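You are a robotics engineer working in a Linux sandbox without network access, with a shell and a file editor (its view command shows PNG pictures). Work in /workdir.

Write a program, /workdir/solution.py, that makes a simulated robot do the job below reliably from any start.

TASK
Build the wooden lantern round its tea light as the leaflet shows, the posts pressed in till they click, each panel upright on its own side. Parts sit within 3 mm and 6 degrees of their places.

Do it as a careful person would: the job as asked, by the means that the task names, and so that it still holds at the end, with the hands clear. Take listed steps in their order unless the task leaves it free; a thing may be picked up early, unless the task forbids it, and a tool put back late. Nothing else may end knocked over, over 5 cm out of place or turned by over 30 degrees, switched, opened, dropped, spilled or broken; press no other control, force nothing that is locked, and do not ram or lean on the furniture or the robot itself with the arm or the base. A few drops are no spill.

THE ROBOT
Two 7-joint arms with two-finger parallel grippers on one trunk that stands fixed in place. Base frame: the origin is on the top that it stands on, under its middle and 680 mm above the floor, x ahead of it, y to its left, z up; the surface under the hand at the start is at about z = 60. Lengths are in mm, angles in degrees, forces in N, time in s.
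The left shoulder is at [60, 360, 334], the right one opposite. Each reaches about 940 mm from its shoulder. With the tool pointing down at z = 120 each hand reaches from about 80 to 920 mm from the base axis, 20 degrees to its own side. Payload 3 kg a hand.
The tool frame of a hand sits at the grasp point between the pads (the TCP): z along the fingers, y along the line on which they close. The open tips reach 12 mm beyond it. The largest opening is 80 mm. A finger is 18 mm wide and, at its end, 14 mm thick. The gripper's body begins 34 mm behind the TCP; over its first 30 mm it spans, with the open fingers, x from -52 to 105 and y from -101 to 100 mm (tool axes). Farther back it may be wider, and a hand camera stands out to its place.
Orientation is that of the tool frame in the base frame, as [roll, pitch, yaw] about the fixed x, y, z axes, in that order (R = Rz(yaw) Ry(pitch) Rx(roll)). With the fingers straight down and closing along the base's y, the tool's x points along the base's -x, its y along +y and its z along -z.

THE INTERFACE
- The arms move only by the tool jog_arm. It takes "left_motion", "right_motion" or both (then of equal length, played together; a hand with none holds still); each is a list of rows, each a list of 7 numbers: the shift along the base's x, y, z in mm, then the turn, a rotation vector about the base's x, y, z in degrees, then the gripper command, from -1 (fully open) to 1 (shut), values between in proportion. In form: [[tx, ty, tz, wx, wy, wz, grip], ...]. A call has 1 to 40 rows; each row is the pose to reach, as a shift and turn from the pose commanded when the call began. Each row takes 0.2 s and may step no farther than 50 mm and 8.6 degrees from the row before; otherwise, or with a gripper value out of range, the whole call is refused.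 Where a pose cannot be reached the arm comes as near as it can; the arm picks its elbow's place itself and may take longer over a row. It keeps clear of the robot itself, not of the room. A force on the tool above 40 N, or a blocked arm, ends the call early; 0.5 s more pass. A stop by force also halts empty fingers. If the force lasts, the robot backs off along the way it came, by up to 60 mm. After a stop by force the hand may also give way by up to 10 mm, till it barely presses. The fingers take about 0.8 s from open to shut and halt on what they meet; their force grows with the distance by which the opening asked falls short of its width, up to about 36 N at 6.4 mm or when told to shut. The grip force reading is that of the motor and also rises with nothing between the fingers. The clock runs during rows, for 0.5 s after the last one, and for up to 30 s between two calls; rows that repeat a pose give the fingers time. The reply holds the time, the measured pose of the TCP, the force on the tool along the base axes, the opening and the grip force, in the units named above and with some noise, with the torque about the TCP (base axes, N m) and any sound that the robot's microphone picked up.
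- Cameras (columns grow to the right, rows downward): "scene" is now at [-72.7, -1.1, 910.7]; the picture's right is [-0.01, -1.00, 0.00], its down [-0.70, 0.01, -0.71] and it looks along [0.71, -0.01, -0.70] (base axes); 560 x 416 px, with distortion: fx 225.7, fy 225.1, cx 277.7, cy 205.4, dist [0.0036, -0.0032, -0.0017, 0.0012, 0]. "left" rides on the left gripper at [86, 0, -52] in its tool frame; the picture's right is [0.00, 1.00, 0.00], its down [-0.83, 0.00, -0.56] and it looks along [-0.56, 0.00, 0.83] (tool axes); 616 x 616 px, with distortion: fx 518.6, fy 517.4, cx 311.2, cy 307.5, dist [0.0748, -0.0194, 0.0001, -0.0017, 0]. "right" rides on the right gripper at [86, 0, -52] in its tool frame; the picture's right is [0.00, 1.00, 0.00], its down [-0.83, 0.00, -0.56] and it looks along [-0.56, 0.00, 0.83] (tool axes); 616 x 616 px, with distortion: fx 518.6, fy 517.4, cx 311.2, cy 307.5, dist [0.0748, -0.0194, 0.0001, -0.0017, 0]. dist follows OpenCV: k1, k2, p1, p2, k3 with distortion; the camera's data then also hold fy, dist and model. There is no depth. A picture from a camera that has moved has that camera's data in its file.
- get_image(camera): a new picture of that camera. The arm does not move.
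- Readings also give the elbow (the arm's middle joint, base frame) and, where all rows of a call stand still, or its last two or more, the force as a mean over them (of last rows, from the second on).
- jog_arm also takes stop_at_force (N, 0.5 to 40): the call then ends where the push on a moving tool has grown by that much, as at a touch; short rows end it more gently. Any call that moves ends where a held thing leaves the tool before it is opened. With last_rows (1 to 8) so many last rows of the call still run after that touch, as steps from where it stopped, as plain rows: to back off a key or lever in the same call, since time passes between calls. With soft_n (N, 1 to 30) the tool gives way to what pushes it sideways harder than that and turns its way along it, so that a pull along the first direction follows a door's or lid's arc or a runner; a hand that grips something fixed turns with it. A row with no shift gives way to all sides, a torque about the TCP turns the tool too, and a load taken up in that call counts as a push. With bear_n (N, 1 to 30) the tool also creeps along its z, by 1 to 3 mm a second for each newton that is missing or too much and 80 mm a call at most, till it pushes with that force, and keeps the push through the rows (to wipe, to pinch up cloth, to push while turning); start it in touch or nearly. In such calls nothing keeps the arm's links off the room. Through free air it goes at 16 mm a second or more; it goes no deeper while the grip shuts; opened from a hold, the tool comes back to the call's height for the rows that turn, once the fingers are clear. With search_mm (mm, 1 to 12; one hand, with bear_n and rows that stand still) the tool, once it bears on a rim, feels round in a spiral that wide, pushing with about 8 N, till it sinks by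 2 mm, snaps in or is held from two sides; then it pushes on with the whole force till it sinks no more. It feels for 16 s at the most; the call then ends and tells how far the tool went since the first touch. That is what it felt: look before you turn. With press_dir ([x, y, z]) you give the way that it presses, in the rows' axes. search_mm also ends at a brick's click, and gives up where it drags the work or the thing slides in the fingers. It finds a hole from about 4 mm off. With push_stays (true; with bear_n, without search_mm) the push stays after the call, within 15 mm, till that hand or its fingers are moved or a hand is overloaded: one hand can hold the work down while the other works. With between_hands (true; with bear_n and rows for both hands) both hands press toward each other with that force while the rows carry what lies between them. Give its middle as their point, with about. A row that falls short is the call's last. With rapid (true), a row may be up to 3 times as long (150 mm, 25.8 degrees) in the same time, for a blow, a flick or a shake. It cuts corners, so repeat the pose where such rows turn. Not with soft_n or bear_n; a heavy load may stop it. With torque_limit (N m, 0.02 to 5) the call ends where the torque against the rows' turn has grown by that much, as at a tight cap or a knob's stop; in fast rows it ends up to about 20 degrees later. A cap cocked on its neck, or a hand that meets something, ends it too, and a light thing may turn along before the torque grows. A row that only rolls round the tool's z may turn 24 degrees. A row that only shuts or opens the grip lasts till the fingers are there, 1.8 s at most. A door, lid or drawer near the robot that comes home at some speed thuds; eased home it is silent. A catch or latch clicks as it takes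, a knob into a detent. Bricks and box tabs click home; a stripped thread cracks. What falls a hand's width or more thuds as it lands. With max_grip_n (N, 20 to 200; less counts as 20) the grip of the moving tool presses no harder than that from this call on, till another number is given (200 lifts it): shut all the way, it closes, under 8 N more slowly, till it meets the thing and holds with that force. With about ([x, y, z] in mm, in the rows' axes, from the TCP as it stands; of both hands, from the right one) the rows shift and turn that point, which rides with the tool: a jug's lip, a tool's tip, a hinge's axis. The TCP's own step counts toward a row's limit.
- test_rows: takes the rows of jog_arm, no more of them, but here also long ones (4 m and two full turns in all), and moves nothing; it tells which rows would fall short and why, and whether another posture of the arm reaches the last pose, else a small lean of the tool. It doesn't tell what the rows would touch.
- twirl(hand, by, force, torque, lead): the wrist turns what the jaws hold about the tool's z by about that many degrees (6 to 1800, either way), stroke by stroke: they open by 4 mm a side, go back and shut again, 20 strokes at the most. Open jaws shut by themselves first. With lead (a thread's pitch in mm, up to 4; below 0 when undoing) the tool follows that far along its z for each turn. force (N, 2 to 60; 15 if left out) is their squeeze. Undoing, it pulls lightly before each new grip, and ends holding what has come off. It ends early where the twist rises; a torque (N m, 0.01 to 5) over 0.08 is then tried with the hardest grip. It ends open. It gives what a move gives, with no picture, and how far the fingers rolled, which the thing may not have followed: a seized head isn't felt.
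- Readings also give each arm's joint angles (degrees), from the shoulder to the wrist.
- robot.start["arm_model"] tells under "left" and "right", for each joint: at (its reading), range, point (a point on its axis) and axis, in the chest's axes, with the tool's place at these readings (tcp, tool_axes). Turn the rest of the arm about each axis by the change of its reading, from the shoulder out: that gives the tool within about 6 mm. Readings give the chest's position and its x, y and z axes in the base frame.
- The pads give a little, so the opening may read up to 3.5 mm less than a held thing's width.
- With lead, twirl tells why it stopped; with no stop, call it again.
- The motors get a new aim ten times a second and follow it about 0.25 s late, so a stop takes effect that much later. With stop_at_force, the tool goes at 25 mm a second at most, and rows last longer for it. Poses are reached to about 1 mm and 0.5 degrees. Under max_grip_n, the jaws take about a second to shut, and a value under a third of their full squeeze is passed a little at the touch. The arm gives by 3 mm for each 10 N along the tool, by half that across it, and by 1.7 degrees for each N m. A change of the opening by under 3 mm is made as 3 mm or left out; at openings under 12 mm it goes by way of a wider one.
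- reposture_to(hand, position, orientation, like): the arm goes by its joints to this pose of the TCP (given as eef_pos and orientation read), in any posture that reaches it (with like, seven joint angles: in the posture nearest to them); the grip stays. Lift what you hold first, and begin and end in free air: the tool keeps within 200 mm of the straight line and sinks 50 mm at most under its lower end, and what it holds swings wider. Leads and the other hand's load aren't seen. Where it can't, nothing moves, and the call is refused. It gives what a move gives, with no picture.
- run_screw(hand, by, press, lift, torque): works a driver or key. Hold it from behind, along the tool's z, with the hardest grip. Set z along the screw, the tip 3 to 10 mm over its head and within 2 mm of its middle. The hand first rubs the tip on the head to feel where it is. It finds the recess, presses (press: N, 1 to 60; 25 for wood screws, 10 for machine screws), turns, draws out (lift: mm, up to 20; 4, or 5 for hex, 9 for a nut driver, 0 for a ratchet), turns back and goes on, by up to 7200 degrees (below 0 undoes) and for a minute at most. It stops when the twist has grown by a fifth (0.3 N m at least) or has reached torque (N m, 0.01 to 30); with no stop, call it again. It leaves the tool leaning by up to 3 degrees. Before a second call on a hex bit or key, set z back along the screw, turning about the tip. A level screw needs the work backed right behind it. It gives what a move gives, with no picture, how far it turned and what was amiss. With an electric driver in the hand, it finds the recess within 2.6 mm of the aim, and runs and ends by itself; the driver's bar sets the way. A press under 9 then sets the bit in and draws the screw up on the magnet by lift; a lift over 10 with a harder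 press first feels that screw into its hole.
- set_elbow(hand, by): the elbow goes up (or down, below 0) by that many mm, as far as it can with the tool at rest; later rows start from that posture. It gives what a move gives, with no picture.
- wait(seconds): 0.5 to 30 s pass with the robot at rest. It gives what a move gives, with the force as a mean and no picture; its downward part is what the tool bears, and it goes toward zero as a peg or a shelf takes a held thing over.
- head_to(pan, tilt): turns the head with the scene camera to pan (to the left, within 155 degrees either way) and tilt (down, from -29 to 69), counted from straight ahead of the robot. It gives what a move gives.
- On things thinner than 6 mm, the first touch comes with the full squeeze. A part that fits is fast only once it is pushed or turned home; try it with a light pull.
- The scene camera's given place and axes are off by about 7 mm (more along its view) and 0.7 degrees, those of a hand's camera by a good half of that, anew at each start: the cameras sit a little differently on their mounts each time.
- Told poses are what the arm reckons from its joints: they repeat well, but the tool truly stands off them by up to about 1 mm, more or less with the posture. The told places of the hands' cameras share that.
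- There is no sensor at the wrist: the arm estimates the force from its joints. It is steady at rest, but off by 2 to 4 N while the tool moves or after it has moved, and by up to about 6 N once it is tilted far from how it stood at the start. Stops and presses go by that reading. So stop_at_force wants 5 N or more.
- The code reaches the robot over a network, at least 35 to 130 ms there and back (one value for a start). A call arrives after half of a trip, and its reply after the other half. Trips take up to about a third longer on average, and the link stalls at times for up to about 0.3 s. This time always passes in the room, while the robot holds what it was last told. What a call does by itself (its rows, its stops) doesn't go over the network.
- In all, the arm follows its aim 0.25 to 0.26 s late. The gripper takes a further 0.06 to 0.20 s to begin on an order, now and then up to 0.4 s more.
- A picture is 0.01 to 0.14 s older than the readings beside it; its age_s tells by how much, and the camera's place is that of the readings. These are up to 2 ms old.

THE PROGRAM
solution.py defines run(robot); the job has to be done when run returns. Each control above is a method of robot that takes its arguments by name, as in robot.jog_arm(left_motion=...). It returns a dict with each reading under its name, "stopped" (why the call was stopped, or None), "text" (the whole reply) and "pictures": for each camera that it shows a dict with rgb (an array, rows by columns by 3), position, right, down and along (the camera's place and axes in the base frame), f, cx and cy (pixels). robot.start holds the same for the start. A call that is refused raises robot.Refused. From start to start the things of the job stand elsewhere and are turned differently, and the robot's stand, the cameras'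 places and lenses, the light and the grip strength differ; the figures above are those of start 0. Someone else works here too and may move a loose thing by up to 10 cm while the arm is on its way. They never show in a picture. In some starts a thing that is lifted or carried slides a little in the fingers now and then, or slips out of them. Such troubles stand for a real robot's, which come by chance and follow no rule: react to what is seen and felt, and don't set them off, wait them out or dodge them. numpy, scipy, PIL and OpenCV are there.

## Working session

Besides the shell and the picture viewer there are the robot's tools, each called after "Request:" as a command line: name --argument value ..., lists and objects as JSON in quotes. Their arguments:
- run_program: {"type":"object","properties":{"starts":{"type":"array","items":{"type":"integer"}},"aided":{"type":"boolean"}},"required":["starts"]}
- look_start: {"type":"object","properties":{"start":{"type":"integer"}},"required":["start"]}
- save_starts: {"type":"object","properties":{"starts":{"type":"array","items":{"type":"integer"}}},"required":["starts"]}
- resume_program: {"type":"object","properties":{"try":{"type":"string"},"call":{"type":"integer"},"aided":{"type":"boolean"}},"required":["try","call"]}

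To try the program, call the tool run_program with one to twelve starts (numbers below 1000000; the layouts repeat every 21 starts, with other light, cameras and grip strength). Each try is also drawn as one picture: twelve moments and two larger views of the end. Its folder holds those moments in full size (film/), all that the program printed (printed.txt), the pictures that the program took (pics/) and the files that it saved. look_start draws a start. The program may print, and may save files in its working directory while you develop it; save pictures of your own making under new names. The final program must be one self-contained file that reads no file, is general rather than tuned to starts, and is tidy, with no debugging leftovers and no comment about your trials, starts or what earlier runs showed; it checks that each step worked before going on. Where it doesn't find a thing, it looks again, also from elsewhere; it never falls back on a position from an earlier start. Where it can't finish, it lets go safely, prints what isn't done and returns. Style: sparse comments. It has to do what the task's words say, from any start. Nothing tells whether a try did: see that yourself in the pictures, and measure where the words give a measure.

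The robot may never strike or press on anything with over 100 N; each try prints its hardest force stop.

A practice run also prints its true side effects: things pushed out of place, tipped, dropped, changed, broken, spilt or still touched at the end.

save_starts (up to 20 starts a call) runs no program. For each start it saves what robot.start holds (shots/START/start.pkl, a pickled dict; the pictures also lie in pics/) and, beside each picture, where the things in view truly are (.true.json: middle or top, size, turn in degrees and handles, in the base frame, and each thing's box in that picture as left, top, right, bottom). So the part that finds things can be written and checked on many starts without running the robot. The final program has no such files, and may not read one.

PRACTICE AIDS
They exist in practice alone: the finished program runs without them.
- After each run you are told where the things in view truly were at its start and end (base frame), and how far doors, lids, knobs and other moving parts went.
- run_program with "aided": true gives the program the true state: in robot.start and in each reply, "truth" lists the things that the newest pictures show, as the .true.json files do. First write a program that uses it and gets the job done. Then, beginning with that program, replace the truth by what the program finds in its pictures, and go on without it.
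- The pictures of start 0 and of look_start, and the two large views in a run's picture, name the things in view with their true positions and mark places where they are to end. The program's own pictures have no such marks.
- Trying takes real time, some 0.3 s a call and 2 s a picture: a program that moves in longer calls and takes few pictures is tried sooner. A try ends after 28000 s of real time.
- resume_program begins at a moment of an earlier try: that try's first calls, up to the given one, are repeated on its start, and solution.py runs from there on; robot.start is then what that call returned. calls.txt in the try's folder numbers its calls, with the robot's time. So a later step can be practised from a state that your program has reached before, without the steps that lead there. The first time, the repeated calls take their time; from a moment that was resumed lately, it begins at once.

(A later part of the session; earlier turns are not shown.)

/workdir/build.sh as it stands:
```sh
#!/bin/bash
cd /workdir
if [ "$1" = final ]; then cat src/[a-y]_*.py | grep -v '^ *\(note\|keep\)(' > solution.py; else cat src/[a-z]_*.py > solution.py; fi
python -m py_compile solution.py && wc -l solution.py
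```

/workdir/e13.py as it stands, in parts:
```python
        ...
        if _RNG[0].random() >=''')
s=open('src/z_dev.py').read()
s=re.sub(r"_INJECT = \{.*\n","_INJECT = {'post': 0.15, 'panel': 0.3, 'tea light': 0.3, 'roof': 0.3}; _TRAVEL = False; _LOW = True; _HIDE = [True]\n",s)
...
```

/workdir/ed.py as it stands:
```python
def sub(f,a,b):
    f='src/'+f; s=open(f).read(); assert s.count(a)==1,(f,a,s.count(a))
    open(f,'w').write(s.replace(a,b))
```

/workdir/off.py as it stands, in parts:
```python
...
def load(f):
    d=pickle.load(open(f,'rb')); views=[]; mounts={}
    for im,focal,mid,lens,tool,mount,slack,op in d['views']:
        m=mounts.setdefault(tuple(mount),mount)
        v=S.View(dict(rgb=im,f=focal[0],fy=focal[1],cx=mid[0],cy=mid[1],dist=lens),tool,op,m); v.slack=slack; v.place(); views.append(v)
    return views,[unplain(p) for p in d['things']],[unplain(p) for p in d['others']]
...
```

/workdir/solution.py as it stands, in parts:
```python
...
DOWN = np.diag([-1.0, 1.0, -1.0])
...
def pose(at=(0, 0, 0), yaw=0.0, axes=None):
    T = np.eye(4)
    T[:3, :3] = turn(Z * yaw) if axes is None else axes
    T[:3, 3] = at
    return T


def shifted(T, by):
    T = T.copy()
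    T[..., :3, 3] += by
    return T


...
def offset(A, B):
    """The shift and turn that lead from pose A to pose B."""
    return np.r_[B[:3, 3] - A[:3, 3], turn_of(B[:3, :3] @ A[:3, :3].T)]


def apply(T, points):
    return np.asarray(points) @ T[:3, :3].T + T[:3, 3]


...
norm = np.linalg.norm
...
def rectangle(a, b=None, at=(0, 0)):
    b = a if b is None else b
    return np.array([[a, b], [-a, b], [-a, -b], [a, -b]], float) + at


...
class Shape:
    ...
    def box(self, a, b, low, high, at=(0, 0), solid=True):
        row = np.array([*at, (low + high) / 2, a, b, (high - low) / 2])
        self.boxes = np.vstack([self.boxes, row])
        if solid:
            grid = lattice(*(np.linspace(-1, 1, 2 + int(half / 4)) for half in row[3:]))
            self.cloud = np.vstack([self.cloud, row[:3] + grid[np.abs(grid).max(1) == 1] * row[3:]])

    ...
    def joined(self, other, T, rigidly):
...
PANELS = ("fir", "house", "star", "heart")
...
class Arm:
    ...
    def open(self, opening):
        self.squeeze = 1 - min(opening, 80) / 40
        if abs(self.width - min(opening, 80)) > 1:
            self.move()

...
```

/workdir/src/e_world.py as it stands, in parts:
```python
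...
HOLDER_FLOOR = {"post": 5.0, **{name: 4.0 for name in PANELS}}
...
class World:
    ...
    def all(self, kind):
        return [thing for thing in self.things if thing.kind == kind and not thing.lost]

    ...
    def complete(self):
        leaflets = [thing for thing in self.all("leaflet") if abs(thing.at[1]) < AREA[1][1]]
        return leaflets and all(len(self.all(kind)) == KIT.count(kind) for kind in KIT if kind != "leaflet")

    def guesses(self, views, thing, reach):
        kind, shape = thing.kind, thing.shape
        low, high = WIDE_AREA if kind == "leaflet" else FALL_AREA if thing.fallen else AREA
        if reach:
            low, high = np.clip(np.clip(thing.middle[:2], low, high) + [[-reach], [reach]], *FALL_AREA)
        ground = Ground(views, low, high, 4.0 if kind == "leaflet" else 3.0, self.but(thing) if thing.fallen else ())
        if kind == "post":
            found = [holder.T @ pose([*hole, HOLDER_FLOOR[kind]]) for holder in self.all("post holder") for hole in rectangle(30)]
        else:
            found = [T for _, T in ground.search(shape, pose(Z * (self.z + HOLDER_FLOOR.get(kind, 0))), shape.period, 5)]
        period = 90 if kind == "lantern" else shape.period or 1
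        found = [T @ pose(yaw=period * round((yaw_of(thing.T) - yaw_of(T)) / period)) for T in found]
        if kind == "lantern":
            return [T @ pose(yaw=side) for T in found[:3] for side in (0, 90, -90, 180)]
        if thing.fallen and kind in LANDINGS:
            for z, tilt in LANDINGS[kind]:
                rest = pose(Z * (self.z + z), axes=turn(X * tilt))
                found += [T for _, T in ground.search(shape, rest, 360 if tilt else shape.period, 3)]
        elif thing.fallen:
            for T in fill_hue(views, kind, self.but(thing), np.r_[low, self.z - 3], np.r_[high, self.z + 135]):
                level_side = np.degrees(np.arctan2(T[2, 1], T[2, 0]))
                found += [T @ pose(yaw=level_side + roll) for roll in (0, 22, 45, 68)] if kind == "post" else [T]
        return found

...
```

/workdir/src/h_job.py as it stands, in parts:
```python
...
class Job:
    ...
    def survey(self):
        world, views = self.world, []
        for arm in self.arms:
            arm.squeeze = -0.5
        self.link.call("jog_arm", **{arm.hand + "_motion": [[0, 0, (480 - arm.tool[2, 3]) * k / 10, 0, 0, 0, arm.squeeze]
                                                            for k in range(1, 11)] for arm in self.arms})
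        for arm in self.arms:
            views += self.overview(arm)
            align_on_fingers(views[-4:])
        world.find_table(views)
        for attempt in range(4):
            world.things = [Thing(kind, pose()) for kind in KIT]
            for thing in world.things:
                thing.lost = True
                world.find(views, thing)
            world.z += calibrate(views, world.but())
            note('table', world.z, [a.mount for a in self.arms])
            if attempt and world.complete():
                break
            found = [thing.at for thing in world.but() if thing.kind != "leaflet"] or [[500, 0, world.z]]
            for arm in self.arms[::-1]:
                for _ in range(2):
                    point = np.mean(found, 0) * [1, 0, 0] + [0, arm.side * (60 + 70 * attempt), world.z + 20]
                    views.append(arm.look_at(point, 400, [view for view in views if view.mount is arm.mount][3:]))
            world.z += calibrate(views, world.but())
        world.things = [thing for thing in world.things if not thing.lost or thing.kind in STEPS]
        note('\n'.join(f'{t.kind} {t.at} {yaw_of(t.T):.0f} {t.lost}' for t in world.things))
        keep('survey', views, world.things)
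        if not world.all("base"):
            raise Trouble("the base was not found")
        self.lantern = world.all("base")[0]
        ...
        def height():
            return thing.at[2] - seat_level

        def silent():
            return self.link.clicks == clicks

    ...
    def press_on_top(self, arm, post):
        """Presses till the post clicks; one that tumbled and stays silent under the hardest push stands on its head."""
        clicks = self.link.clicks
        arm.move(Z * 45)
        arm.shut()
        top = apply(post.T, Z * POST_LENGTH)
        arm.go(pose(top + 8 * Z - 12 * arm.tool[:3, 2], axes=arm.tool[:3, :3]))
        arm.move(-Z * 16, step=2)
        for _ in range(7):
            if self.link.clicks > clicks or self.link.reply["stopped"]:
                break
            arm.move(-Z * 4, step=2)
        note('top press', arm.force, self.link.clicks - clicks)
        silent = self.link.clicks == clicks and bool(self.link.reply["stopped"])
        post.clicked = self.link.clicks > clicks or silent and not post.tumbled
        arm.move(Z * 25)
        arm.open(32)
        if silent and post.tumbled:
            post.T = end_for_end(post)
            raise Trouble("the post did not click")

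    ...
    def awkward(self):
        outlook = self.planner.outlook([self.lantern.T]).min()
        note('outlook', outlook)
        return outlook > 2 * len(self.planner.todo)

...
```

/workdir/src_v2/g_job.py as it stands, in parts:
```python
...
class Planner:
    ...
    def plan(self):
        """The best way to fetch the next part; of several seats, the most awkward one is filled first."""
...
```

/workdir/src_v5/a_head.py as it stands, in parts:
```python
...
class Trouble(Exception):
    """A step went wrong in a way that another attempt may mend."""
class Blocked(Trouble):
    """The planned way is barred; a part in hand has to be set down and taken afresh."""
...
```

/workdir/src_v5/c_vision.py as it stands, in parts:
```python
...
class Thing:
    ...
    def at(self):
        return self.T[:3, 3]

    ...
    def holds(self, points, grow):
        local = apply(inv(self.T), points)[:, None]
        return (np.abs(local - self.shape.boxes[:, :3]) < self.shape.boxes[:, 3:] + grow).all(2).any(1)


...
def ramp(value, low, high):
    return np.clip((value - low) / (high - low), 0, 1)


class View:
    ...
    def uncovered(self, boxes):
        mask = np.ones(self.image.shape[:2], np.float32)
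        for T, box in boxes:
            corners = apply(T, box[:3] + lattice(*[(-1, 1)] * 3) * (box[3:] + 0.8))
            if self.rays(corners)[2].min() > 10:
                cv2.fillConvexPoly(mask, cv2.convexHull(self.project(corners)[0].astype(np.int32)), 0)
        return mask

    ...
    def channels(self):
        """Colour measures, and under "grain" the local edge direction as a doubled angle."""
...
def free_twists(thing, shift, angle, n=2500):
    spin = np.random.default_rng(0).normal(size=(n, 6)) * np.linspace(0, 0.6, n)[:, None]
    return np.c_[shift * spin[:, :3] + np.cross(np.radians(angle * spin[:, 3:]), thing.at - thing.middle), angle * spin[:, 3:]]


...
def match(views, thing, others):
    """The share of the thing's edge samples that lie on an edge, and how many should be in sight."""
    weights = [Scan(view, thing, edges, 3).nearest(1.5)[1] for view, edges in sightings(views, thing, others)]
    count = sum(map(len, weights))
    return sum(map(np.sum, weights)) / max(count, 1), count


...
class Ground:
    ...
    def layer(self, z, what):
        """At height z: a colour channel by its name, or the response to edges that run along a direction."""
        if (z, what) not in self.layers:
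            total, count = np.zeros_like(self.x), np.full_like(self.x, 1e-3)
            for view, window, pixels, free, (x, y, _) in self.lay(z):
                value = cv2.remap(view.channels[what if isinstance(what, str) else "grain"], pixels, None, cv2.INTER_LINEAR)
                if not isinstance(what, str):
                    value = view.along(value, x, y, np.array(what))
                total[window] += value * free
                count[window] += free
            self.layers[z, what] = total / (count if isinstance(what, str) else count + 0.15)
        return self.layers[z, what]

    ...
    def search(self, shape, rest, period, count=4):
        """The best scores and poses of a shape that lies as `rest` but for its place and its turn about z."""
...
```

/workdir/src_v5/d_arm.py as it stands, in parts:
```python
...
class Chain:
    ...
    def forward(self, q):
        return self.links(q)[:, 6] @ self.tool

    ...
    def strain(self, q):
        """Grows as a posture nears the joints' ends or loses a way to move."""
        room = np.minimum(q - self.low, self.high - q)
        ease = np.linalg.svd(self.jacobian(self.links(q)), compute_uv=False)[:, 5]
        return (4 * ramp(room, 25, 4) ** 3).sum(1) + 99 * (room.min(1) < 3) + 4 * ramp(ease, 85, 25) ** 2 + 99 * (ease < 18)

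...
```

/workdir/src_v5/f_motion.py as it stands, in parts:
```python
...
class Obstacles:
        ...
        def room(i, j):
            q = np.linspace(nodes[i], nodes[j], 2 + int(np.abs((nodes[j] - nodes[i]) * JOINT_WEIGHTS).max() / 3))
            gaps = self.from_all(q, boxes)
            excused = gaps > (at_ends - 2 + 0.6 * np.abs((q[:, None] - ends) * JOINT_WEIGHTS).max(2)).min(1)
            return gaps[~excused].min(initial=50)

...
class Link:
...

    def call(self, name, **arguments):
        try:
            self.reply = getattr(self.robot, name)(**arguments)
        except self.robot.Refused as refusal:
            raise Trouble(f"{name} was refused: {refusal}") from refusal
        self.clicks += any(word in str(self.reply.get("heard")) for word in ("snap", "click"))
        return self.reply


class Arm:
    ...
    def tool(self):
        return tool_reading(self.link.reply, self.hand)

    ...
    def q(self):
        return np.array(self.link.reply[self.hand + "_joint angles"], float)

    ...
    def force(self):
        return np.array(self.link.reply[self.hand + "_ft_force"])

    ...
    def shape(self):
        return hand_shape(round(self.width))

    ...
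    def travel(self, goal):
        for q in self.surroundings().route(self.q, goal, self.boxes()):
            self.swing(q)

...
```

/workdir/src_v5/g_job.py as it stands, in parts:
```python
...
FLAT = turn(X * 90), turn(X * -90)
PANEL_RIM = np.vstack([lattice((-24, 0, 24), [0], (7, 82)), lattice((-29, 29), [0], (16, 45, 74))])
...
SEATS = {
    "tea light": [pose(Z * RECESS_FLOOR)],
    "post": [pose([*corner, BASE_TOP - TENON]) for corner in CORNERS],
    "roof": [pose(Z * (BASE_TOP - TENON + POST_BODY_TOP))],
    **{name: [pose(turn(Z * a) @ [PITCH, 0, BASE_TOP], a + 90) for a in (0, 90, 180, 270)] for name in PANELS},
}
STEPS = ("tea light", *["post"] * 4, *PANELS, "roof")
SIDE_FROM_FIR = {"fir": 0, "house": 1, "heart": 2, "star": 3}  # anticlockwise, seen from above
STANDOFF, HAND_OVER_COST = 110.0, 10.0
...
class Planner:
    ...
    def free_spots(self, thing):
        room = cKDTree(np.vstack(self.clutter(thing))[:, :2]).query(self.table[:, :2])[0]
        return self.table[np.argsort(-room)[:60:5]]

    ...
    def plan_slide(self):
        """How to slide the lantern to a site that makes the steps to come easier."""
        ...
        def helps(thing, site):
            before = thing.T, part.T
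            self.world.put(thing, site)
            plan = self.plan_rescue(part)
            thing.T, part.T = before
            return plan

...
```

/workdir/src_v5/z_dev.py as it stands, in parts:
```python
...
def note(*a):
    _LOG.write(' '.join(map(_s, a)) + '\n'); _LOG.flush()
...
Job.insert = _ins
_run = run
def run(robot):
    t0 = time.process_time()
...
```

```bash
cd /workdir && cat src/b_shapes.py src/d_arm.py
```

```text
# ---------------------------------------------------------------- shapes of the things

def rectangle(a, b=None, at=(0, 0)):
    b = a if b is None else b
    return np.array([[a, b], [-a, b], [-a, -b], [a, -b]], float) + at


def circle(radius, at=(0, 0), n=32):
    a = np.arange(n) * 2 * np.pi / n
    return radius * np.c_[np.cos(a), np.sin(a)] + at


def rounded(half, radius):
    arc = circle(radius, n=12)
    return np.vstack([np.roll(arc, -3 * k, 0)[:4] + c for k, c in enumerate(rectangle(half - radius))])


def outward(outline):
    step = np.roll(outline, -1, 0) - outline
    return np.c_[step[:, 1], -step[:, 0], np.zeros(len(step))] / norm(step, axis=1)[:, None]


def level(outline, z):
    return np.c_[outline, np.full(len(outline), float(z))]


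def lattice(xs, ys, zs):
    return np.array(list(itertools.product(xs, ys, zs)), float)


class Shape:
    """Edge samples to fit, colour tests to search by, boxes that hide, and points to keep clear of."""

    def __init__(self, period, spacing=4.0, hides_itself=False):
        self.period, self.spacing, self.hides_itself = period, spacing, hides_itself
        self.edges = np.zeros((0, 13))  # point, direction, normals of the two faces, whether only seen as an outline
        self.boxes = np.zeros((0, 6))  # middle, half size
        self.cloud = np.zeros((0, 3))
        self.painted = np.zeros((0, 3))  # points that show the part's own hue from every side
        self.tests = []

    @property
    def middle(self):
        return (self.cloud.min(0) + self.cloud.max(0)) / 2

    def edge(self, a, b, face, other, rim_only=False):
        a, b = np.asarray(a, float), np.asarray(b, float)
        length = norm(b - a)
        n = max(1, round(length / self.spacing))
        rows = [np.r_[a + (b - a) * (k + 1) / (n + 1), (b - a) / length, face, other, rim_only] for k in range(n)]
        self.edges = np.vstack([self.edges, rows])

    def ring(self, outline, z, face=Z):
        corners = level(outline, z)
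        for a, b, side in zip(corners, np.roll(corners, -1, 0), outward(outline)):
            self.edge(a, b, side, face)

    def drawing(self, corners, face):
        for a, b in zip(corners, np.roll(corners, -1, 0)):
            self.edge(a, b, face, face)

    def hole(self, outline, z):
        self.drawing(level(outline, z), Z)

    def prism(self, outline, low, high, smooth=False):
        self.ring(outline, high)
        self.ring(outline, low, -Z)
        sides = outward(outline)
        for p, side, before in zip(outline, sides, np.roll(sides, 1, 0)):
            self.edge([*p, low], [*p, high], side, before, smooth)

    def lathe(self, profile):
        ring = circle(1, n=12)
        for (r0, z0), (r1, z1) in zip(profile, profile[1:]):
            sides = outward(ring) * (z1 - z0) + Z * (r0 - r1)
            for p, side, before in zip(ring, sides, np.roll(sides, 1, 0)):
                self.edge([*p * r0, z0], [*p * r1, z1], side, before, True)

    def box(self, a, b, low, high, at=(0, 0), solid=True):
        row = np.array([*at, (low + high) / 2, a, b, (high - low) / 2])
        self.boxes = np.vstack([self.boxes, row])
        if solid:
            grid = lattice(*(np.linspace(-1, 1, 2 + int(half / 4)) for half in row[3:]))
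            self.cloud = np.vstack([self.cloud, row[:3] + grid[np.abs(grid).max(1) == 1] * row[3:]])

    def drum(self, radius, low, high):
        self.box(0.68 * radius, 0.68 * radius, low, high, solid=False)
        self.cloud = np.vstack([self.cloud] + [level(circle(radius, n=12), z) for z in (low, high)])

    def test(self, channel, inside, outside, low, high, floor=0.4):
        """The channel's mean at `inside`, less that at `outside`, should rise from `low` to `high`."""
        self.tests.append((channel, inside, outside, low, high, floor))

    def joined(self, other, T, rigidly):
        both, R = Shape(360, hides_itself=True), T[:3, :3]
        turned = (other.edges[:, 3:12].reshape(-1, 3) @ R.T).reshape(-1, 9)
        edges = np.c_[apply(T, other.edges[:, :3]), turned, other.edges[:, 12]]
        both.edges = np.vstack([self.edges, edges]) if rigidly else self.edges
        both.boxes = np.vstack([self.boxes, np.c_[apply(T, other.boxes[:, :3]), other.boxes[:, 3:] @ np.abs(R.T)]])
        both.cloud = np.vstack([self.cloud, apply(T, other.cloud)])
        return both


PITCH, BASE_TOP, RECESS_FLOOR = 42.0, 12.0, 8.0
TENON, POST_BODY_TOP, POST_LENGTH, PANEL_HEIGHT = 8.0, 98.0, 106.0, 89.0
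CORNERS = rectangle(PITCH)
NOWHERE = np.zeros((0, 3))
PANELS = ("fir", "house", "star", "heart")


def base_shape():
    s = Shape(90)
    s.ring(rounded(57.9, 5), BASE_TOP - 0.8)
    for c in CORNERS:
        s.hole(rectangle(5.9, at=c), BASE_TOP)
    s.hole(circle(20.5), BASE_TOP)
    s.box(57, 57, 0, BASE_TOP - 1)
    s.cloud *= [58 / 57, 58 / 57, BASE_TOP / (BASE_TOP - 1)]
    plate = level(circle(44, n=8), BASE_TOP)[::2]
    s.test("warm", plate, level(circle(75, n=4), 0), 0.0, 0.12)
    s.test("bright", level(circle(4, n=4), BASE_TOP), plate, -0.5, -0.2)
    s.test("bright", plate, level(CORNERS, BASE_TOP), 0.05, 0.3)
    return s


def roof_shape():
    s = Shape(90)
    s.ring(rounded(57.9, 5), 6)
    for c in CORNERS:
        s.hole(circle(4.6, c, 8), 6.6)
    s.prism(circle(12, n=16), 17.6, 30, True)
    s.box(57, 57, 0, 6)
    s.drum(12, 17.6, 34)
    plate = level(circle(46, n=4), 6)
    s.test("warm", plate, level(circle(75, n=4), 0), 0.0, 0.12)
    s.test("bright", plate, level(circle(4, n=4), 27), 0.15, 0.45, 0.2)
    s.test("bright", plate, level(CORNERS, 6), 0.0, 0.2)
    return s


def light_shape():
    s = Shape(0, hides_itself=True)
    s.prism(circle(19), 0, 16.2, True)
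    s.drum(19, 0, 17)
    s.spacing = 2.0
    s.lathe([(3, 18), (4.6, 23), (3.2, 30), (0.8, 36)])
    s.drum(4, 20, 26)
    s.box(0.5, 0.5, 17, 36)
    top = level(circle(14, n=8), 17)
    s.test("bright", top, level(circle(28, n=8), 0), -0.15, 0.05)
    s.test("warm", np.array([[0, 0, 26.0]]), top, 0.0, 0.15)
    s.test("vivid", NOWHERE, top, -0.3, -0.15)
    return s


def post_shape():
    s = Shape(90, 6.0, True)
    for c in rectangle(5.7):
        s.prism(rectangle(3.3, at=c), TENON, POST_BODY_TOP - 0.7)
        s.box(3.3, 3.3, TENON, POST_BODY_TOP - 0.7, c, solid=False)
    s.box(5, 5, 0, POST_BODY_TOP, solid=False)
    s.box(2, 2, POST_BODY_TOP, POST_LENGTH - 1)
    s.spacing = 2.5
    s.prism(rectangle(4.9), 0.6, TENON)
    s.prism(circle(3, n=10), POST_BODY_TOP, POST_LENGTH - 0.8, True)
    body = lattice((-9, 0, 9), (-9, 0, 9), np.linspace(TENON, POST_BODY_TOP, 12))
    s.cloud = np.vstack([s.cloud, body[body[:, :2].any(1)], level(rectangle(5), 0)])
    s.painted = np.vstack([lattice((-6, 6), (-6, 6), np.linspace(11, 95, 9)), Z * 3, Z * 103])
    s.test("post", lattice((-5, 5), (-5, 5), (45, 70, 93)), NOWHERE, 0.1, 0.5, 0.1)
    return s


MOTIFS = {  # the right half of each, from the top down
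    "fir": [(0, 73.5), (12.3, 49.7), (8.3, 49.7), (16.5, 37.7), (10, 37.7), (21, 24.8), (4, 24.8), (4, 17)],
    "house": [(0, 71.5), (23.5, 48.3), (17.2, 48.3), (17.2, 20.2), (5, 20.2), (5, 38.4)],
    "star": [(0, 70.5), (6.8, 54.3), (24.4, 52.6), (11.1, 41.3), (15, 24), (0, 33.2)],
    "heart": [(0, 55.7), (4, 62.5), (11, 65.4), (18, 63.3), (22.8, 55.5), (21.5, 48), (16, 41.5), (5, 31.3), (0, 25)],
}


def panel_shape(name):
    s = Shape(180)
    s.prism(rectangle(36.5, 2), 0, PANEL_HEIGHT)
    s.box(36.5, 2, 0, PANEL_HEIGHT)
    half = np.array(MOTIFS[name], float)
    outline = np.vstack([half, (half * [-1, 1])[half[:, 0] > 0][::-1]])
    for side in (-1, 1):
        s.drawing(np.insert(outline, 1, 2 * side, 1), side * Y)
    s.spacing = 1.0
    for x, z in itertools.product((-1, 1), (-1, 1)):
        corner = np.array([36.5 * x, 0, (z > 0) * PANEL_HEIGHT])
        s.edge(corner - 2 * Y, corner + 2 * Y, x * X, z * Z)
    rim = lattice(np.linspace(-33, 33, 7), [0], np.linspace(3.5, PANEL_HEIGHT - 3.5, 9))
    s.painted = rim[(np.abs(rim[:, 0]) > 30) | (np.abs(rim[:, 2] - PANEL_HEIGHT / 2) > 38)]
    s.test(name, lattice((-31, -25, 25, 31), [0], (33, 57, 84)), NOWHERE, 0.1, 0.8, 0.0)
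    return s


def panel_holder_shape():
    s = Shape(180, 8.0, True)
    for y in (-16.65, 16.65):
        s.prism(rectangle(100, 13.35, (0, y)), 0, 22)
        s.box(100, 13.35, 0, 22, (0, y))
    s.test("warm", lattice(range(-90, 91, 30), (-18, 18), [22]), lattice((-114, 114), (-18, 18), [0]), 0.1, 0.35, 0.2)
    return s


def post_holder_shape():
    s = Shape(90, 6.0)
    s.prism(rectangle(55), 0, 21)
    for c in rectangle(30):
        s.hole(circle(13.5, c, 12), 21)
    s.box(55, 55, 0, 21)
    wood = level(np.vstack([circle(45, n=4), [0, 0]]), 21)
    s.test("warm", wood, level(circle(75, n=4), 0), 0.2, 0.4, 0.2)
    s.test("bright", wood, level(rectangle(30), 21), 0.1, 0.4, 0.2)
    return s


def leaflet_shape():
    s = Shape(360, 20.0)
    corners = np.array([[-211, -96.5, 4], [211, -96.5, 4], [211, 57, 264], [-211, 57, 264]])
    s.drawing(corners, np.array([0, -0.87, 0.5]))
    for side in corners[[0, 3]], corners[[1, 2]]:
        line = np.linspace(*side, 8)[1:-1]
        s.test("bright", line * [0.97, 1, 1], line * [1.06, 1, 1], 0.0, 0.2, 0.7)
    for f in np.arange(6) / 6:
        s.box(205, 85 - 96 * (f + 1 / 6) + 14, 266 * f, 266 * (f + 1 / 6), (0, 56 * (f + 1 / 6) + 4), solid=False)
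    grid = lattice(np.linspace(-1, 1, 19), np.linspace(-1, 1, 7), np.linspace(0, 1, 13))
    x, y, f = grid[np.abs(grid[:, :2]).max(1) == 1].T
    s.cloud = np.c_[212 * x, 56 * f + y * (98 - 96 * f), 268 * f]
    return s


def fingers_shape(opening):
    s = Shape(360, 1.3)
    for side in (-1, 1):
        y = side * (opening / 2 + np.array([2, 9, 9.3, 14.2, 7.5, 14]))
        s.edge([9, y[0], 9.8], [9, y[1], 9.8], X, X)
        s.edge([9, y[2], -7], [9, y[2], 8.8], X, X)
        s.edge([9, y[3], -7], [9, y[3], 8.8], X, X)
        s.box(9.5, 7.5, -10, 11.5, (0, y[4]))
        s.box(10.5, 13.5, -34, -10, (0, y[5]))
    return s


def boxes_between(*corners):
    low, high = np.array(corners[::2], float), np.array(corners[1::2], float)
    return np.c_[(low + high) / 2, (high - low) / 2]


@functools.cache
def hand_shape(opening):
    """The gripper's body, in the first two boxes, and its fingers."""
    s, inner = Shape(360), opening / 2
    for x, y, z, a, b, c in boxes_between(
            (-33, -102, -115), (33, 102, -34), (-53, -28, -115), (106, 28, -34),
            (-9.5, inner, -10), (9.5, inner + 15, 11.5), (-9.5, -inner - 15, -10), (9.5, -inner, 11.5),
            (-11, inner + 1, -34), (11, inner + 27, -10), (-11, -inner - 27, -34), (11, -inner - 1, -10)):
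        s.box(a, b, z - c, z + c, (x, y))
    return s


SHAPES = {"base": base_shape(), "roof": roof_shape(), "tea light": light_shape(), "post": post_shape(),
          "panel holder": panel_holder_shape(), "post holder": post_holder_shape(), "leaflet": leaflet_shape(),
          "spot": Shape(0), **{name: panel_shape(name) for name in PANELS}}


# ---------------------------------------------------------------- the arm's geometry

class Chain:
    """Forward and inverse kinematics of one arm, for many postures at once."""

    def __init__(self, start, hand):
        model = start["arm_model"][hand]
        chest = pose(start["chest position"], axes=np.array(start["chest axes"]).T)
        self.zero = np.array(model["at"])
        self.low, self.high = np.array(model["range"]).T
        self.points = apply(chest, model["point"])
        axes = np.array(model["axis"]) @ chest[:3, :3].T
        self.axes = axes / norm(axes, axis=1)[:, None]
        self.cross = np.array([np.cross(np.eye(3), axis) for axis in self.axes])
        self.tool = inv(self.links(np.array([start[hand + "_joint angles"]]))[0, 6]) @ tool_reading(start, hand)
        self.shoulder = self.points[1]
        self.link_of, self.balls, self.radii = self.cover_links()

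    def cover_links(self):
        shoulder, upper, elbow, wrist, flange = self.points[[1, 2, 3, 4, 6]]
        fore = wrist + self.axes[4] * ((elbow - wrist) @ self.axes[4]) * 0.75
        head = flange + self.axes[6] * ((wrist - flange) @ self.axes[6])
        balls = [(0, shoulder - Z * d, r) for d, r in ((0, 85), (90, 75), (170, 70), (250, 90))]
        balls += [(1, shoulder + self.axes[1] * d, 68) for d in (-75, 75)]
        balls += [(2, shoulder + (upper - shoulder) * f, 63) for f in (0.3, 0.45, 0.6, 0.8)]
        balls += [(3, elbow + self.axes[3] * d, 58) for d in (-52, 0, 52)]
        balls += [(3, (elbow + fore) / 2, 60)]
        balls += [(4, fore + (wrist - fore) * f, 58) for f in (0, 0.15, 0.3, 0.45)]
        balls += [(4, fore + (wrist - fore) * f + self.axes[5] * d, r) for d in (-75, 75)
                  for f, r in ((0.6, 36), (0.8, 42), (1, 50))]
        balls += [(5, wrist, 54), (5, (wrist + head) / 2, 52), (5, head, 52), (6, (head + flange) / 2, 50),
                  (6, flange * 0.85 + head * 0.15, 46)]
        return (np.array(column) for column in zip(*balls))

    def links(self, q):
        angle = np.radians(q - self.zero)[..., None, None]
        joint = np.zeros((len(q), 7, 4, 4))
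        joint[..., :3, :3] = np.eye(3) + np.sin(angle) * self.cross + (1 - np.cos(angle)) * (self.cross @ self.cross)
        joint[..., :3, 3] = self.points - (joint[..., :3, :3] @ self.points[..., None])[..., 0]
        joint[..., 3, 3] = 1
        for k in range(1, 7):
            joint[:, k] = joint[:, k - 1] @ joint[:, k]
        return joint

    def forward(self, q):
        return self.links(q)[:, 6] @ self.tool

    def spheres(self, q):
        links = self.links(q)[:, self.link_of]
        return (links[..., :3, :3] @ self.balls[..., None])[..., 0] + links[..., :3, 3]

    def jacobian(self, links):
        """The tool's motion for each joint; a turn of one radian counts as 200 mm."""
        axes = (links[..., :3, :3] @ self.axes[..., None])[..., 0]
        points = (links[..., :3, :3] @ self.points[..., None])[..., 0] + links[..., :3, 3]
        return np.concatenate([np.cross(axes, (links[:, 6] @ self.tool)[:, None, :3, 3] - points), 200 * axes], 2)

    def seeds(self, goals, swivel):
        """Elbow-up postures that face the goals."""
        way = goals[:, :3, 3] - 200 * goals[:, :3, 2] - self.shoulder
        heading = np.degrees(np.arctan2(way[:, 1], way[:, 0])) * np.sign(self.axes[0, 2])
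        q = np.tile([0.0, 0, swivel, 115, 0, 65, 0], (len(goals), 1))
        q[:, 0] = heading - swivel
        rest = self.forward(q)[:, :3, :3].transpose(0, 2, 1) @ goals[:, :3, :3]
        roll = np.degrees(np.arctan2(rest[:, 1, 0] - rest[:, 0, 1], rest[:, 0, 0] + rest[:, 1, 1]))
        middle = (self.low[6] + self.high[6]) / 2
        q[:, 6] = middle + wrap(roll * np.sign(self.axes[6] @ self.tool[:3, 2]) - middle)
        return np.clip(q, self.low + 5, self.high - 5)

    def strain(self, q):
        """Grows as a posture nears the joints' ends or loses a way to move."""
        room = np.minimum(q - self.low, self.high - q)
        ease = np.linalg.svd(self.jacobian(self.links(q)), compute_uv=False)[:, 5]
        return (4 * ramp(room, 25, 4) ** 3).sum(1) + 99 * (room.min(1) < 3) + 4 * ramp(ease, 85, 25) ** 2 + 99 * (ease < 18)

    def solve(self, goals, q, rounds=25):
        """Least joint motion from q to each goal; gives the postures and how far they fall short."""
        q = np.array(q, float)
        for _ in range(rounds + 1):
            links = self.links(q)
            tool = links[:, 6] @ self.tool
            twist = Rotation.from_matrix(goals[:, :3, :3] @ tool[:, :3, :3].transpose(0, 2, 1)).as_rotvec()
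            miss = np.c_[goals[:, :3, 3] - tool[:, :3, 3], 200 * twist]
            short = norm(miss, axis=1)
            if _ == rounds or short.max() < 0.3:
                break
            J = self.jacobian(links)
            step = np.degrees(J @ np.linalg.solve(J.transpose(0, 2, 1) @ J + 60 * np.eye(6), miss[..., None]))[..., 0]
            step *= np.minimum(1, 20 / (np.abs(step).max(1, keepdims=True) + 1e-9))
            q = np.clip(q + step, self.low, self.high)
        return q, short


def tool_reading(reply, hand):
    axes = Rotation.from_euler("xyz", reply[hand + "_orientation"], degrees=True).as_matrix()
    return pose(reply[hand + "_eef_pos"], axes=axes)
```

```bash
cd /workdir && for f in src/[a-y]_*.py; do grep -v '^ *\(note\|keep\)(' $f | awk -v f=$f 'length>120{print f": "$0}'; done
python - <<'EOF'
import ast,collections
src=open('/workdir/solution.py').read(); t=ast.parse(src)
names=collections.Counter(n.id for n in ast.walk(t) if isinstance(n,ast.Name) and isinstance(n.ctx,ast.Load))
attrs=collections.Counter(n.attr for n in ast.walk(t) if isinstance(n,ast.Attribute) and isinstance(n.ctx,ast.Load))
for n in ast.walk(t):
    if isinstance(n,(ast.Import,ast.ImportFrom)):
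        for a in n.names:
            if not names[(a.asname or a.name).split('.')[0]]: print('unused import',a.name)
    if isinstance(n,(ast.FunctionDef,ast.ClassDef)) and not names[n.name] and not attrs[n.name] and not n.name.startswith('__'): print('unused def',n.name)
    if isinstance(n,ast.Attribute) and isinstance(n.ctx,ast.Store) and not attrs[n.attr]: print('unused attr',n.attr,n.lineno)
    if isinstance(n,ast.FunctionDef):
        st={m.id for m in ast.walk(n) if isinstance(m,ast.Name) and isinstance(m.ctx,ast.Store)}|{a.arg for a in n.args.args}
        ld={m.id for m in ast.walk(n) if isinstance(m,ast.Name) and isinstance(m.ctx,ast.Load)}
        if st-ld-{'_','self'}: print('unused local',n.name,st-ld-{'_','self'})
for n in t.body:
    if isinstance(n,ast.Assign):
        for m in ast.walk(n):
            if isinstance(m,ast.Name) and isinstance(m.ctx,ast.Store) and not names[m.id]: print('unused global',m.id)
EOF
```

```text
src/c_vision.py:         return self.free * self.uncovered([(thing.T, box) for thing in things for box in thing.shape.boxes if box[5] > 15])
src/c_vision.py:         return np.maximum((grain[..., 0] * (v * v - u * u) - grain[..., 1] * 2 * u * v) / (u * u + v * v + 1e-6), 0) ** 2
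src/c_vision.py:     return np.c_[shift * spin[:, :3] + np.cross(np.radians(angle * spin[:, 3:]), thing.at - thing.middle), angle * spin[:, 3:]]
src/c_vision.py:                 value = cv2.remap(view.channels[what if isinstance(what, str) else "grain"], pixels, None, cv2.INTER_LINEAR)
src/c_vision.py:     grid = np.stack(np.meshgrid(*(np.arange(a, b, cell, dtype=np.float32) for a, b in zip(low, high)), indexing="ij"), -1)
src/d_arm.py:         return (4 * ramp(room, 25, 4) ** 3).sum(1) + 99 * (room.min(1) < 3) + 4 * ramp(ease, 85, 25) ** 2 + 99 * (ease < 18)
src/e_world.py:     "roof": [(12, 0), (22, 0), (106, 0), (12, 12), (25, 25), (40, 43), (52, 62), (58, 78), (60, 102), (55, 120), (33, 149), (34, 180)],
src/e_world.py:     overlap = sum(thing.holds(other.cloud, -1.5).sum() for other in others if thing.fallen and norm(other.at - thing.at) < 220)
src/e_world.py:     """Refines the place of a thing, which stays level unless it has fallen; gives how well it then fits the pictures."""
src/e_world.py:             found = [holder.T @ pose([*hole, HOLDER_FLOOR[kind]]) for holder in self.all("post holder") for hole in rectangle(30)]
src/e_world.py:             found = [T for _, T in ground.search(shape, pose(Z * (self.z + HOLDER_FLOOR.get(kind, 0))), shape.period, 5)]
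src/e_world.py:             if not thing.fallen and len(thing.shape.edges) and match(views, trial, others)[1] > 0.2 * len(thing.shape.edges) + 20:
src/f_motion.py:             cost[alive] += (self.chain.strain(q) + 5 * ramp(gap, 45, 8) ** 2) / len(path) + 99 * ((short > 1) | (gap < 8))
src/f_motion.py:         strays = norm(at - np.linspace(at[0], at[-1], 15), axis=1).max() > 120 or at[:, 2].min() < at[[0, -1], 2].min() - 30
src/f_motion.py:             way = self.chain.forward((self.q + 0.02 * (q - start))[None])[0, :3, 3] - self.chain.forward(self.q[None])[0, :3, 3]
src/g_job.py:     "tea light": [([Z * 8.5], [DOWN], (0, 4, 8, 12), 37, 54), ([Z * 20.5], [DOWN], [0], 37, 54), ([[18, 0, 8.5]], FLAT, [0], 17, 30)],
src/g_job.py:     **{name: [(np.outer((14, 30, 45, 60, 75), Z), [turn(Z * 90)], (3, 6, 8, 9, 10), 73, 80), (PANEL_RIM, [DOWN], [0], 4, 22)]
src/g_job.py:             total = cost[k] + give + take + (spots[:, 2] - self.world.z) / 80 + 20 * ramp(room.tree.query(spots)[0], 130, 70)
src/g_job.py:         """Places that a thing can slide to in a straight line, that lie well for the arms and away from what is shunned."""
src/g_job.py:         spins = spins if thing is self.lantern and len(self.fitted) > 1 else (0,)  # only a post gives a hold to turn it by
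src/g_job.py:         if part.kind != "roof" or not 35 < lean_of(part.T) < 90:  # drawn by its upper edge, it would topple onto its knob
src/g_job.py:             useful = (site for site in sites if norm(offset(thing.T, site)) > 20 and (not at_once or helps(thing, site)))
src/h_job.py:         self.link.call("jog_arm", **{arm.hand + "_motion": [[0, 0, (480 - arm.tool[2, 3]) * k / 10, 0, 0, 0, arm.squeeze]
src/h_job.py:         while thing.kind == "post" and silent() and arm.force[2] < 34 and height() > -4 and not self.link.reply["stopped"]:
src/h_job.py:         lantern.kind, lantern.shape = "lantern", lantern.shape.joined(thing.shape, SEATS[kind][index], kind != "tea light")
src/h_job.py:         lying = shifted(lying, -Z * apply(lying, thing.shape.cloud)[:, 2].min() - apply(lying, thing.shape.middle) * [1, 1, 0])
src/h_job.py:         spots = [thing.origin] + [pose(spot, yaw) @ lying for spot in self.planner.free_spots(thing) for yaw in range(0, 360, 60)]
src/h_job.py:         if (not plan or plan.cost > 8 + planner.setbacks or new_stage and self.awkward()) and (slide := planner.plan_slide()):
unused def run
```

```bash
cd /workdir && cat > e15.py <<'EOF'
from ed import sub
sub('c_vision.py','''        return self.free * self.uncovered([(thing.T, box) for thing in things for box in thing.shape.boxes if box[5] > 15])
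''','''        tall = [(thing.T, box) for thing in things for box in thing.shape.boxes if box[5] > 15]
        return self.free * self.uncovered(tall)
''')
sub('c_vision.py','''        return np.maximum((grain[..., 0] * (v * v - u * u) - grain[..., 1] * 2 * u * v) / (u * u + v * v + 1e-6), 0) ** 2
''','''        agreement = grain[..., 0] * (v * v - u * u) - grain[..., 1] * 2 * u * v
        return np.maximum(agreement / (u * u + v * v + 1e-6), 0) ** 2
''')
sub('c_vision.py','''    spin = np.random.default_rng(0).normal(size=(n, 6)) * np.linspace(0, 0.6, n)[:, None]
    return np.c_[shift * spin[:, :3] + np.cross(np.radians(angle * spin[:, 3:]), thing.at - thing.middle), angle * spin[:, 3:]]
''','''    strewn = np.random.default_rng(0).normal(size=(n, 6)) * np.linspace(0, 0.6, n)[:, None]
    spin = angle * strewn[:, 3:]
    return np.c_[shift * strewn[:, :3] + np.cross(np.radians(spin), thing.at - thing.middle), spin]
''')
sub('c_vision.py','''                value = cv2.remap(view.channels[what if isinstance(what, str) else "grain"], pixels, None, cv2.INTER_LINEAR)
                if not isinstance(what, str):
''','''                value = cv2.remap(view.channels[what if colour else "grain"], pixels, None, cv2.INTER_LINEAR)
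                if not colour:
''')
sub('c_vision.py','''            total, count = np.zeros_like(self.x), np.full_like(self.x, 1e-3)
''','''            total, count, colour = np.zeros_like(self.x), np.full_like(self.x, 1e-3), isinstance(what, str)
''')
sub('c_vision.py','''total / (count if isinstance(what, str) else count + 0.15)''','''total / (count if colour else count + 0.15)''')
sub('c_vision.py','''    grid = np.stack(np.meshgrid(*(np.arange(a, b, cell, dtype=np.float32) for a, b in zip(low, high)), indexing="ij"), -1)
''','''    ticks = [np.arange(a, b, cell, dtype=np.float32) for a, b in zip(low, high)]
    grid = np.stack(np.meshgrid(*ticks, indexing="ij"), -1)
''')
sub('d_arm.py','''        return (4 * ramp(room, 25, 4) ** 3).sum(1) + 99 * (room.min(1) < 3) + 4 * ramp(ease, 85, 25) ** 2 + 99 * (ease < 18)
''','''        return ((4 * ramp(room, 25, 4) ** 3).sum(1) + 99 * (room.min(1) < 3)
                + 4 * ramp(ease, 85, 25) ** 2 + 99 * (ease < 18))
''')
sub('d_arm.py','''        for _ in range(rounds + 1):
''','''        for n in range(rounds + 1):
''')
sub('d_arm.py','''            if _ == rounds or''','''            if n == rounds or''')
sub('e_world.py','''(52, 62), (58, 78), (60, 102), (55, 120), (33, 149), (34, 180)],
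''','''(52, 62), (58, 78), (60, 102), (55, 120),
             (33, 149), (34, 180)],
''')
sub('e_world.py','''    overlap = sum(thing.holds(other.cloud, -1.5).sum() for other in others if thing.fallen and norm(other.at - thing.at) < 220)
''','''    overlap = sum(thing.holds(other.cloud, -1.5).sum() for other in others
                  if thing.fallen and norm(other.at - thing.at) < 220)
''')
sub('e_world.py','''"""Refines the place of a thing, which stays level unless it has fallen; gives how well it then fits the pictures."""''',
 '''"""Refines the place of a thing, which stays level unless it has fallen; gives its merit there."""''')
sub('e_world.py','''            found = [holder.T @ pose([*hole, HOLDER_FLOOR[kind]]) for holder in self.all("post holder") for hole in rectangle(30)]
        else:
            found = [T for _, T in ground.search(shape, pose(Z * (self.z + HOLDER_FLOOR.get(kind, 0))), shape.period, 5)]
''','''            found = [holder.T @ pose([*hole, raised]) for holder in self.all("post holder") for hole in rectangle(30)]
        else:
            found = [T for _, T in ground.search(shape, pose(Z * (self.z + raised)), shape.period, 5)]
''')
sub('e_world.py','''        kind, shape = thing.kind, thing.shape
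        low, high''','''        kind, shape, raised = thing.kind, thing.shape, HOLDER_FLOOR.get(thing.kind, 0)
        low, high''')
sub('e_world.py','''            if not thing.fallen and len(thing.shape.edges) and match(views, trial, others)[1] > 0.2 * len(thing.shape.edges) + 20:
''','''            edges = len(thing.shape.edges)
            if not thing.fallen and edges and match(views, trial, others)[1] > 0.2 * edges + 20:
''')
sub('f_motion.py','''            cost[alive] += (self.chain.strain(q) + 5 * ramp(gap, 45, 8) ** 2) / len(path) + 99 * ((short > 1) | (gap < 8))
''','''            barred = (short > 1) | (gap < 8)
            cost[alive] += (self.chain.strain(q) + 5 * ramp(gap, 45, 8) ** 2) / len(path) + 99 * barred
''')
sub('f_motion.py','''        strays = norm(at - np.linspace(at[0], at[-1], 15), axis=1).max() > 120 or at[:, 2].min() < at[[0, -1], 2].min() - 30
        if strays or sweep > 170:
''','''        stray, dip = norm(at - np.linspace(at[0], at[-1], 15), axis=1).max(), at[[0, -1], 2].min() - at[:, 2].min()
        if stray > 120 or dip > 30 or sweep > 170:
''')
sub('f_motion.py','''            way = self.chain.forward((self.q + 0.02 * (q - start))[None])[0, :3, 3] - self.chain.forward(self.q[None])[0, :3, 3]
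''','''            way = offset(*self.chain.forward(np.array([self.q, self.q + 0.02 * (q - start)])))[:3]
''')
sub('g_job.py','''([Z * 20.5], [DOWN], [0], 37, 54), ([[18, 0, 8.5]], FLAT, [0], 17, 30)],
''','''([Z * 20.5], [DOWN], [0], 37, 54),
                  ([[18, 0, 8.5]], FLAT, [0], 17, 30)],
''')
sub('g_job.py','''(3, 6, 8, 9, 10), 73, 80), (PANEL_RIM, [DOWN], [0], 4, 22)]
       for name in PANELS},
''','''(3, 6, 8, 9, 10), 73, 80),
              (PANEL_RIM, [DOWN], [0], 4, 22)] for name in PANELS},
''')
sub('g_job.py','''            total = cost[k] + give + take + (spots[:, 2] - self.world.z) / 80 + 20 * ramp(room.tree.query(spots)[0], 130, 70)
''','''            total = cost[k] + give + take + (spots[:, 2] - self.world.z) / 80
            total += 20 * ramp(room.tree.query(spots)[0], 130, 70)
''')
sub('g_job.py','''"""Places that a thing can slide to in a straight line, that lie well for the arms and away from what is shunned."""''',
 '''"""Places that a thing can slide straight to, well within reach and away from what is shunned."""''')
sub('g_job.py','''        spins = spins if thing is self.lantern and len(self.fitted) > 1 else (0,)  # only a post gives a hold to turn it by
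''','''        spins = spins if thing is self.lantern and len(self.fitted) > 1 else (0,)  # turning it needs a post to hold
''')
sub('g_job.py','''  # drawn by its upper edge, it would topple onto its knob''','''  # a leaning roof would topple onto its knob''')
sub('g_job.py','''            useful = (site for site in sites if norm(offset(thing.T, site)) > 20 and (not at_once or helps(thing, site)))
''','''            useful = (site for site in sites
                      if norm(offset(thing.T, site)) > 20 and (not at_once or helps(thing, site)))
''')
sub('g_job.py','''  # anticlockwise, seen from above''','''  # as in the leaflet: anticlockwise, seen from above''')
sub('h_job.py','''        world, views = self.world, []
        for arm in self.arms:
            arm.squeeze = -0.5
        self.link.call("jog_arm", **{arm.hand + "_motion": [[0, 0, (480 - arm.tool[2, 3]) * k / 10, 0, 0, 0, arm.squeeze]
                                                            for k in range(1, 11)] for arm in self.arms})
''','''        world, views, motions = self.world, [], {}
        for arm in self.arms:
            arm.squeeze, rise = -0.5, 480 - arm.tool[2, 3]
            motions[arm.hand + "_motion"] = [[0, 0, rise * k / 10, 0, 0, 0, arm.squeeze] for k in range(1, 11)]
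        self.link.call("jog_arm", **motions)
''')
sub('h_job.py','''        for attempt in range(4):''','''        for n in range(4):''')
sub('h_job.py','''            if attempt and world.complete():''','''            if n and world.complete():''')
sub('h_job.py','''(60 + 70 * attempt)''','''(60 + 70 * n)''')
sub('h_job.py','''        while thing.kind == "post" and silent() and arm.force[2] < 34 and height() > -4 and not self.link.reply["stopped"]:
''','''        while thing.kind == "post" and silent() and arm.force[2] < 34 and height() > -4 and not self.link.stopped:
''')
sub('h_job.py','''        lantern.kind, lantern.shape = "lantern", lantern.shape.joined(thing.shape, SEATS[kind][index], kind != "tea light")
''','''        lantern.kind = "lantern"
        lantern.shape = lantern.shape.joined(thing.shape, SEATS[kind][index], kind != "tea light")
''')
sub('h_job.py','''        lying = shifted(lying, -Z * apply(lying, thing.shape.cloud)[:, 2].min() - apply(lying, thing.shape.middle) * [1, 1, 0])
        spots = [thing.origin] + [pose(spot, yaw) @ lying for spot in self.planner.free_spots(thing) for yaw in range(0, 360, 60)]
''','''        foot = np.r_[apply(lying, thing.shape.middle)[:2], apply(lying, thing.shape.cloud)[:, 2].min()]
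        spots = [thing.origin] + [pose(spot, yaw) @ shifted(lying, -foot)
                                  for spot in self.planner.free_spots(thing) for yaw in range(0, 360, 60)]
''')
sub('h_job.py','''        if (not plan or plan.cost > 8 + planner.setbacks or new_stage and self.awkward()) and (slide := planner.plan_slide()):
''','''        hard = not plan or plan.cost > 8 + planner.setbacks or new_stage and self.awkward()
        if hard and (slide := planner.plan_slide()):
''')
sub('f_motion.py','''    def call(self, name, **arguments):''','''    @property
    def stopped(self):
        return bool(self.reply["stopped"])

    def call(self, name, **arguments):''')
import re
for f in ('f_motion.py','h_job.py'):
    s=open('src/'+f).read()
    s=s.replace('bool(self.link.reply["stopped"])','self.link.stopped').replace('self.link.reply["stopped"]','self.link.stopped')
    open('src/'+f,'w').write(s)
s=open('src/z_dev.py').read()
s=re.sub(r"_INJECT = \{.*\}; _TRAVEL = False; _LOW = True; _HIDE = \[True\]","_INJECT = {}; _TRAVEL = False; _LOW = False; _HIDE = [False]",s)
open('src/z_dev.py','w').write(s)
EOF
python e15.py && ./build.sh final && awk 'length>120{print FNR": "length": "$0}' solution.py; grep -n 'stopped\|#' solution.py | cut -c1-150; ./build.sh; python off.py 0 3 | cut -c1-250
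```

```text
2139 solution.py
28:# ---------------------------------------------------------------- poses
80:# ---------------------------------------------------------------- shapes of the things
115:        self.edges = np.zeros((0, 13))  # point, direction, normals of the two faces, whether only seen as an outline
116:        self.boxes = np.zeros((0, 6))  # middle, half size
118:        self.painted = np.zeros((0, 3))  # points that show the part's own hue from every side
252:MOTIFS = {  # the right half of each, from the top down
348:# ---------------------------------------------------------------- pictures
354:        self.origin, self.views = T, []  # where it was taken from; the pictures that it was found in after a fall
373:HUES = {  # middle, tolerance, least saturation
763:# ---------------------------------------------------------------- the arm's geometry
862:# ---------------------------------------------------------------- what is known of the table
870:LANDINGS = {  # height and tilt in which a round or flat part may come to rest
1024:# ---------------------------------------------------------------- moving the arms
1143:    def stopped(self):
1144:        return bool(self.reply["stopped"])
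1222:            if self.link.stopped or norm(short[:3]) > 5:
1223:                raise Blocked(f"the {self.hand} hand did not get through: {self.link.reply['stopped']}")
1263:        if self.link.stopped:
1317:# ---------------------------------------------------------------- ways to hold the parts
1322:    "spot": Handling(16.5, 0, 0, 4, (0, 30, 60), (0, 15, 30, 45, 58), 0),  # pressed on with shut fingers
1330:SPARE = {  # for fallen parts: points to hold, tool axes to swing round from, depths short of the points, width, opening
1397:# ---------------------------------------------------------------- planning the steps
1406:SIDE_FROM_FIR = {"fir": 0, "house": 1, "heart": 2, "star": 3}  # as in the leaflet: anticlockwise, seen from above
1608:        spins = spins if thing is self.lantern and len(self.fitted) > 1 else (0,)  # turning it needs a post to hold
1666:        if part.kind != "roof" or not 35 < lean_of(part.T) < 90:  # a leaning roof would topple onto its knob
1679:# ---------------------------------------------------------------- the job
1736:        if arm.load and arm.load.kind == "roof":  # it fills that hand's picture
1950:        while thing.kind == "post" and silent() and arm.force[2] < 34 and height() > -4 and not self.link.stopped:
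1963:            if self.link.clicks > clicks or self.link.stopped:
1966:        silent = self.link.clicks == clicks and self.link.stopped
2025:            if self.link.stopped:
2254 solution.py
0: te:l6.0/28r11 SLIDEl5(733,72) po:r5.6/30r12 po:r3.1/20r11 po:r2.6/10r12 po:r1.8/10r11 fi:l1.6/0r11 ho:l0.3/0r11 st:r1.8/0r11 he:r1.3/0r11 ro:l1.8/12r12 cpu 13
3: te:l1.7/10r11 po:r3.4/10r12 po:r3.0/20r21 po:r1.7/10r11 po:r2.7/10r12 fi:l2.6/9r21 ho:l0.8/0r21 st:r3.3/9r11 he:r0.8/0r11 ro:l1.9/12r22 cpu 7
```

```bash
cd /workdir && python - <<'EOF'
s=open('src/z_dev.py').read()
s=s.replace("_run = run\n","""_LOSE = {'roof', 'star'}; _BLOCK = {'house', 'tea light'}
_place = Job.place
def _pl(self, arm, seat, q):
    kind = arm.load.kind
    if kind in _LOSE:
        _LOSE.discard(kind); arm.travel(q); self.lantern.lost = True; self.lantern.T = shifted(self.lantern.T, [30, -25, 0]); note('INJECTED lost lantern'); raise Trouble('injected loss')
    if kind in _BLOCK:
        _BLOCK.discard(kind); arm.travel(q); note('INJECTED block'); raise Blocked('injected block')
    return _place(self, arm, seat, q)
Job.place = _pl
_run = run
""")
open('src/z_dev.py','w').write(s)
EOF
./build.sh
```

```text
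2264 solution.py
```

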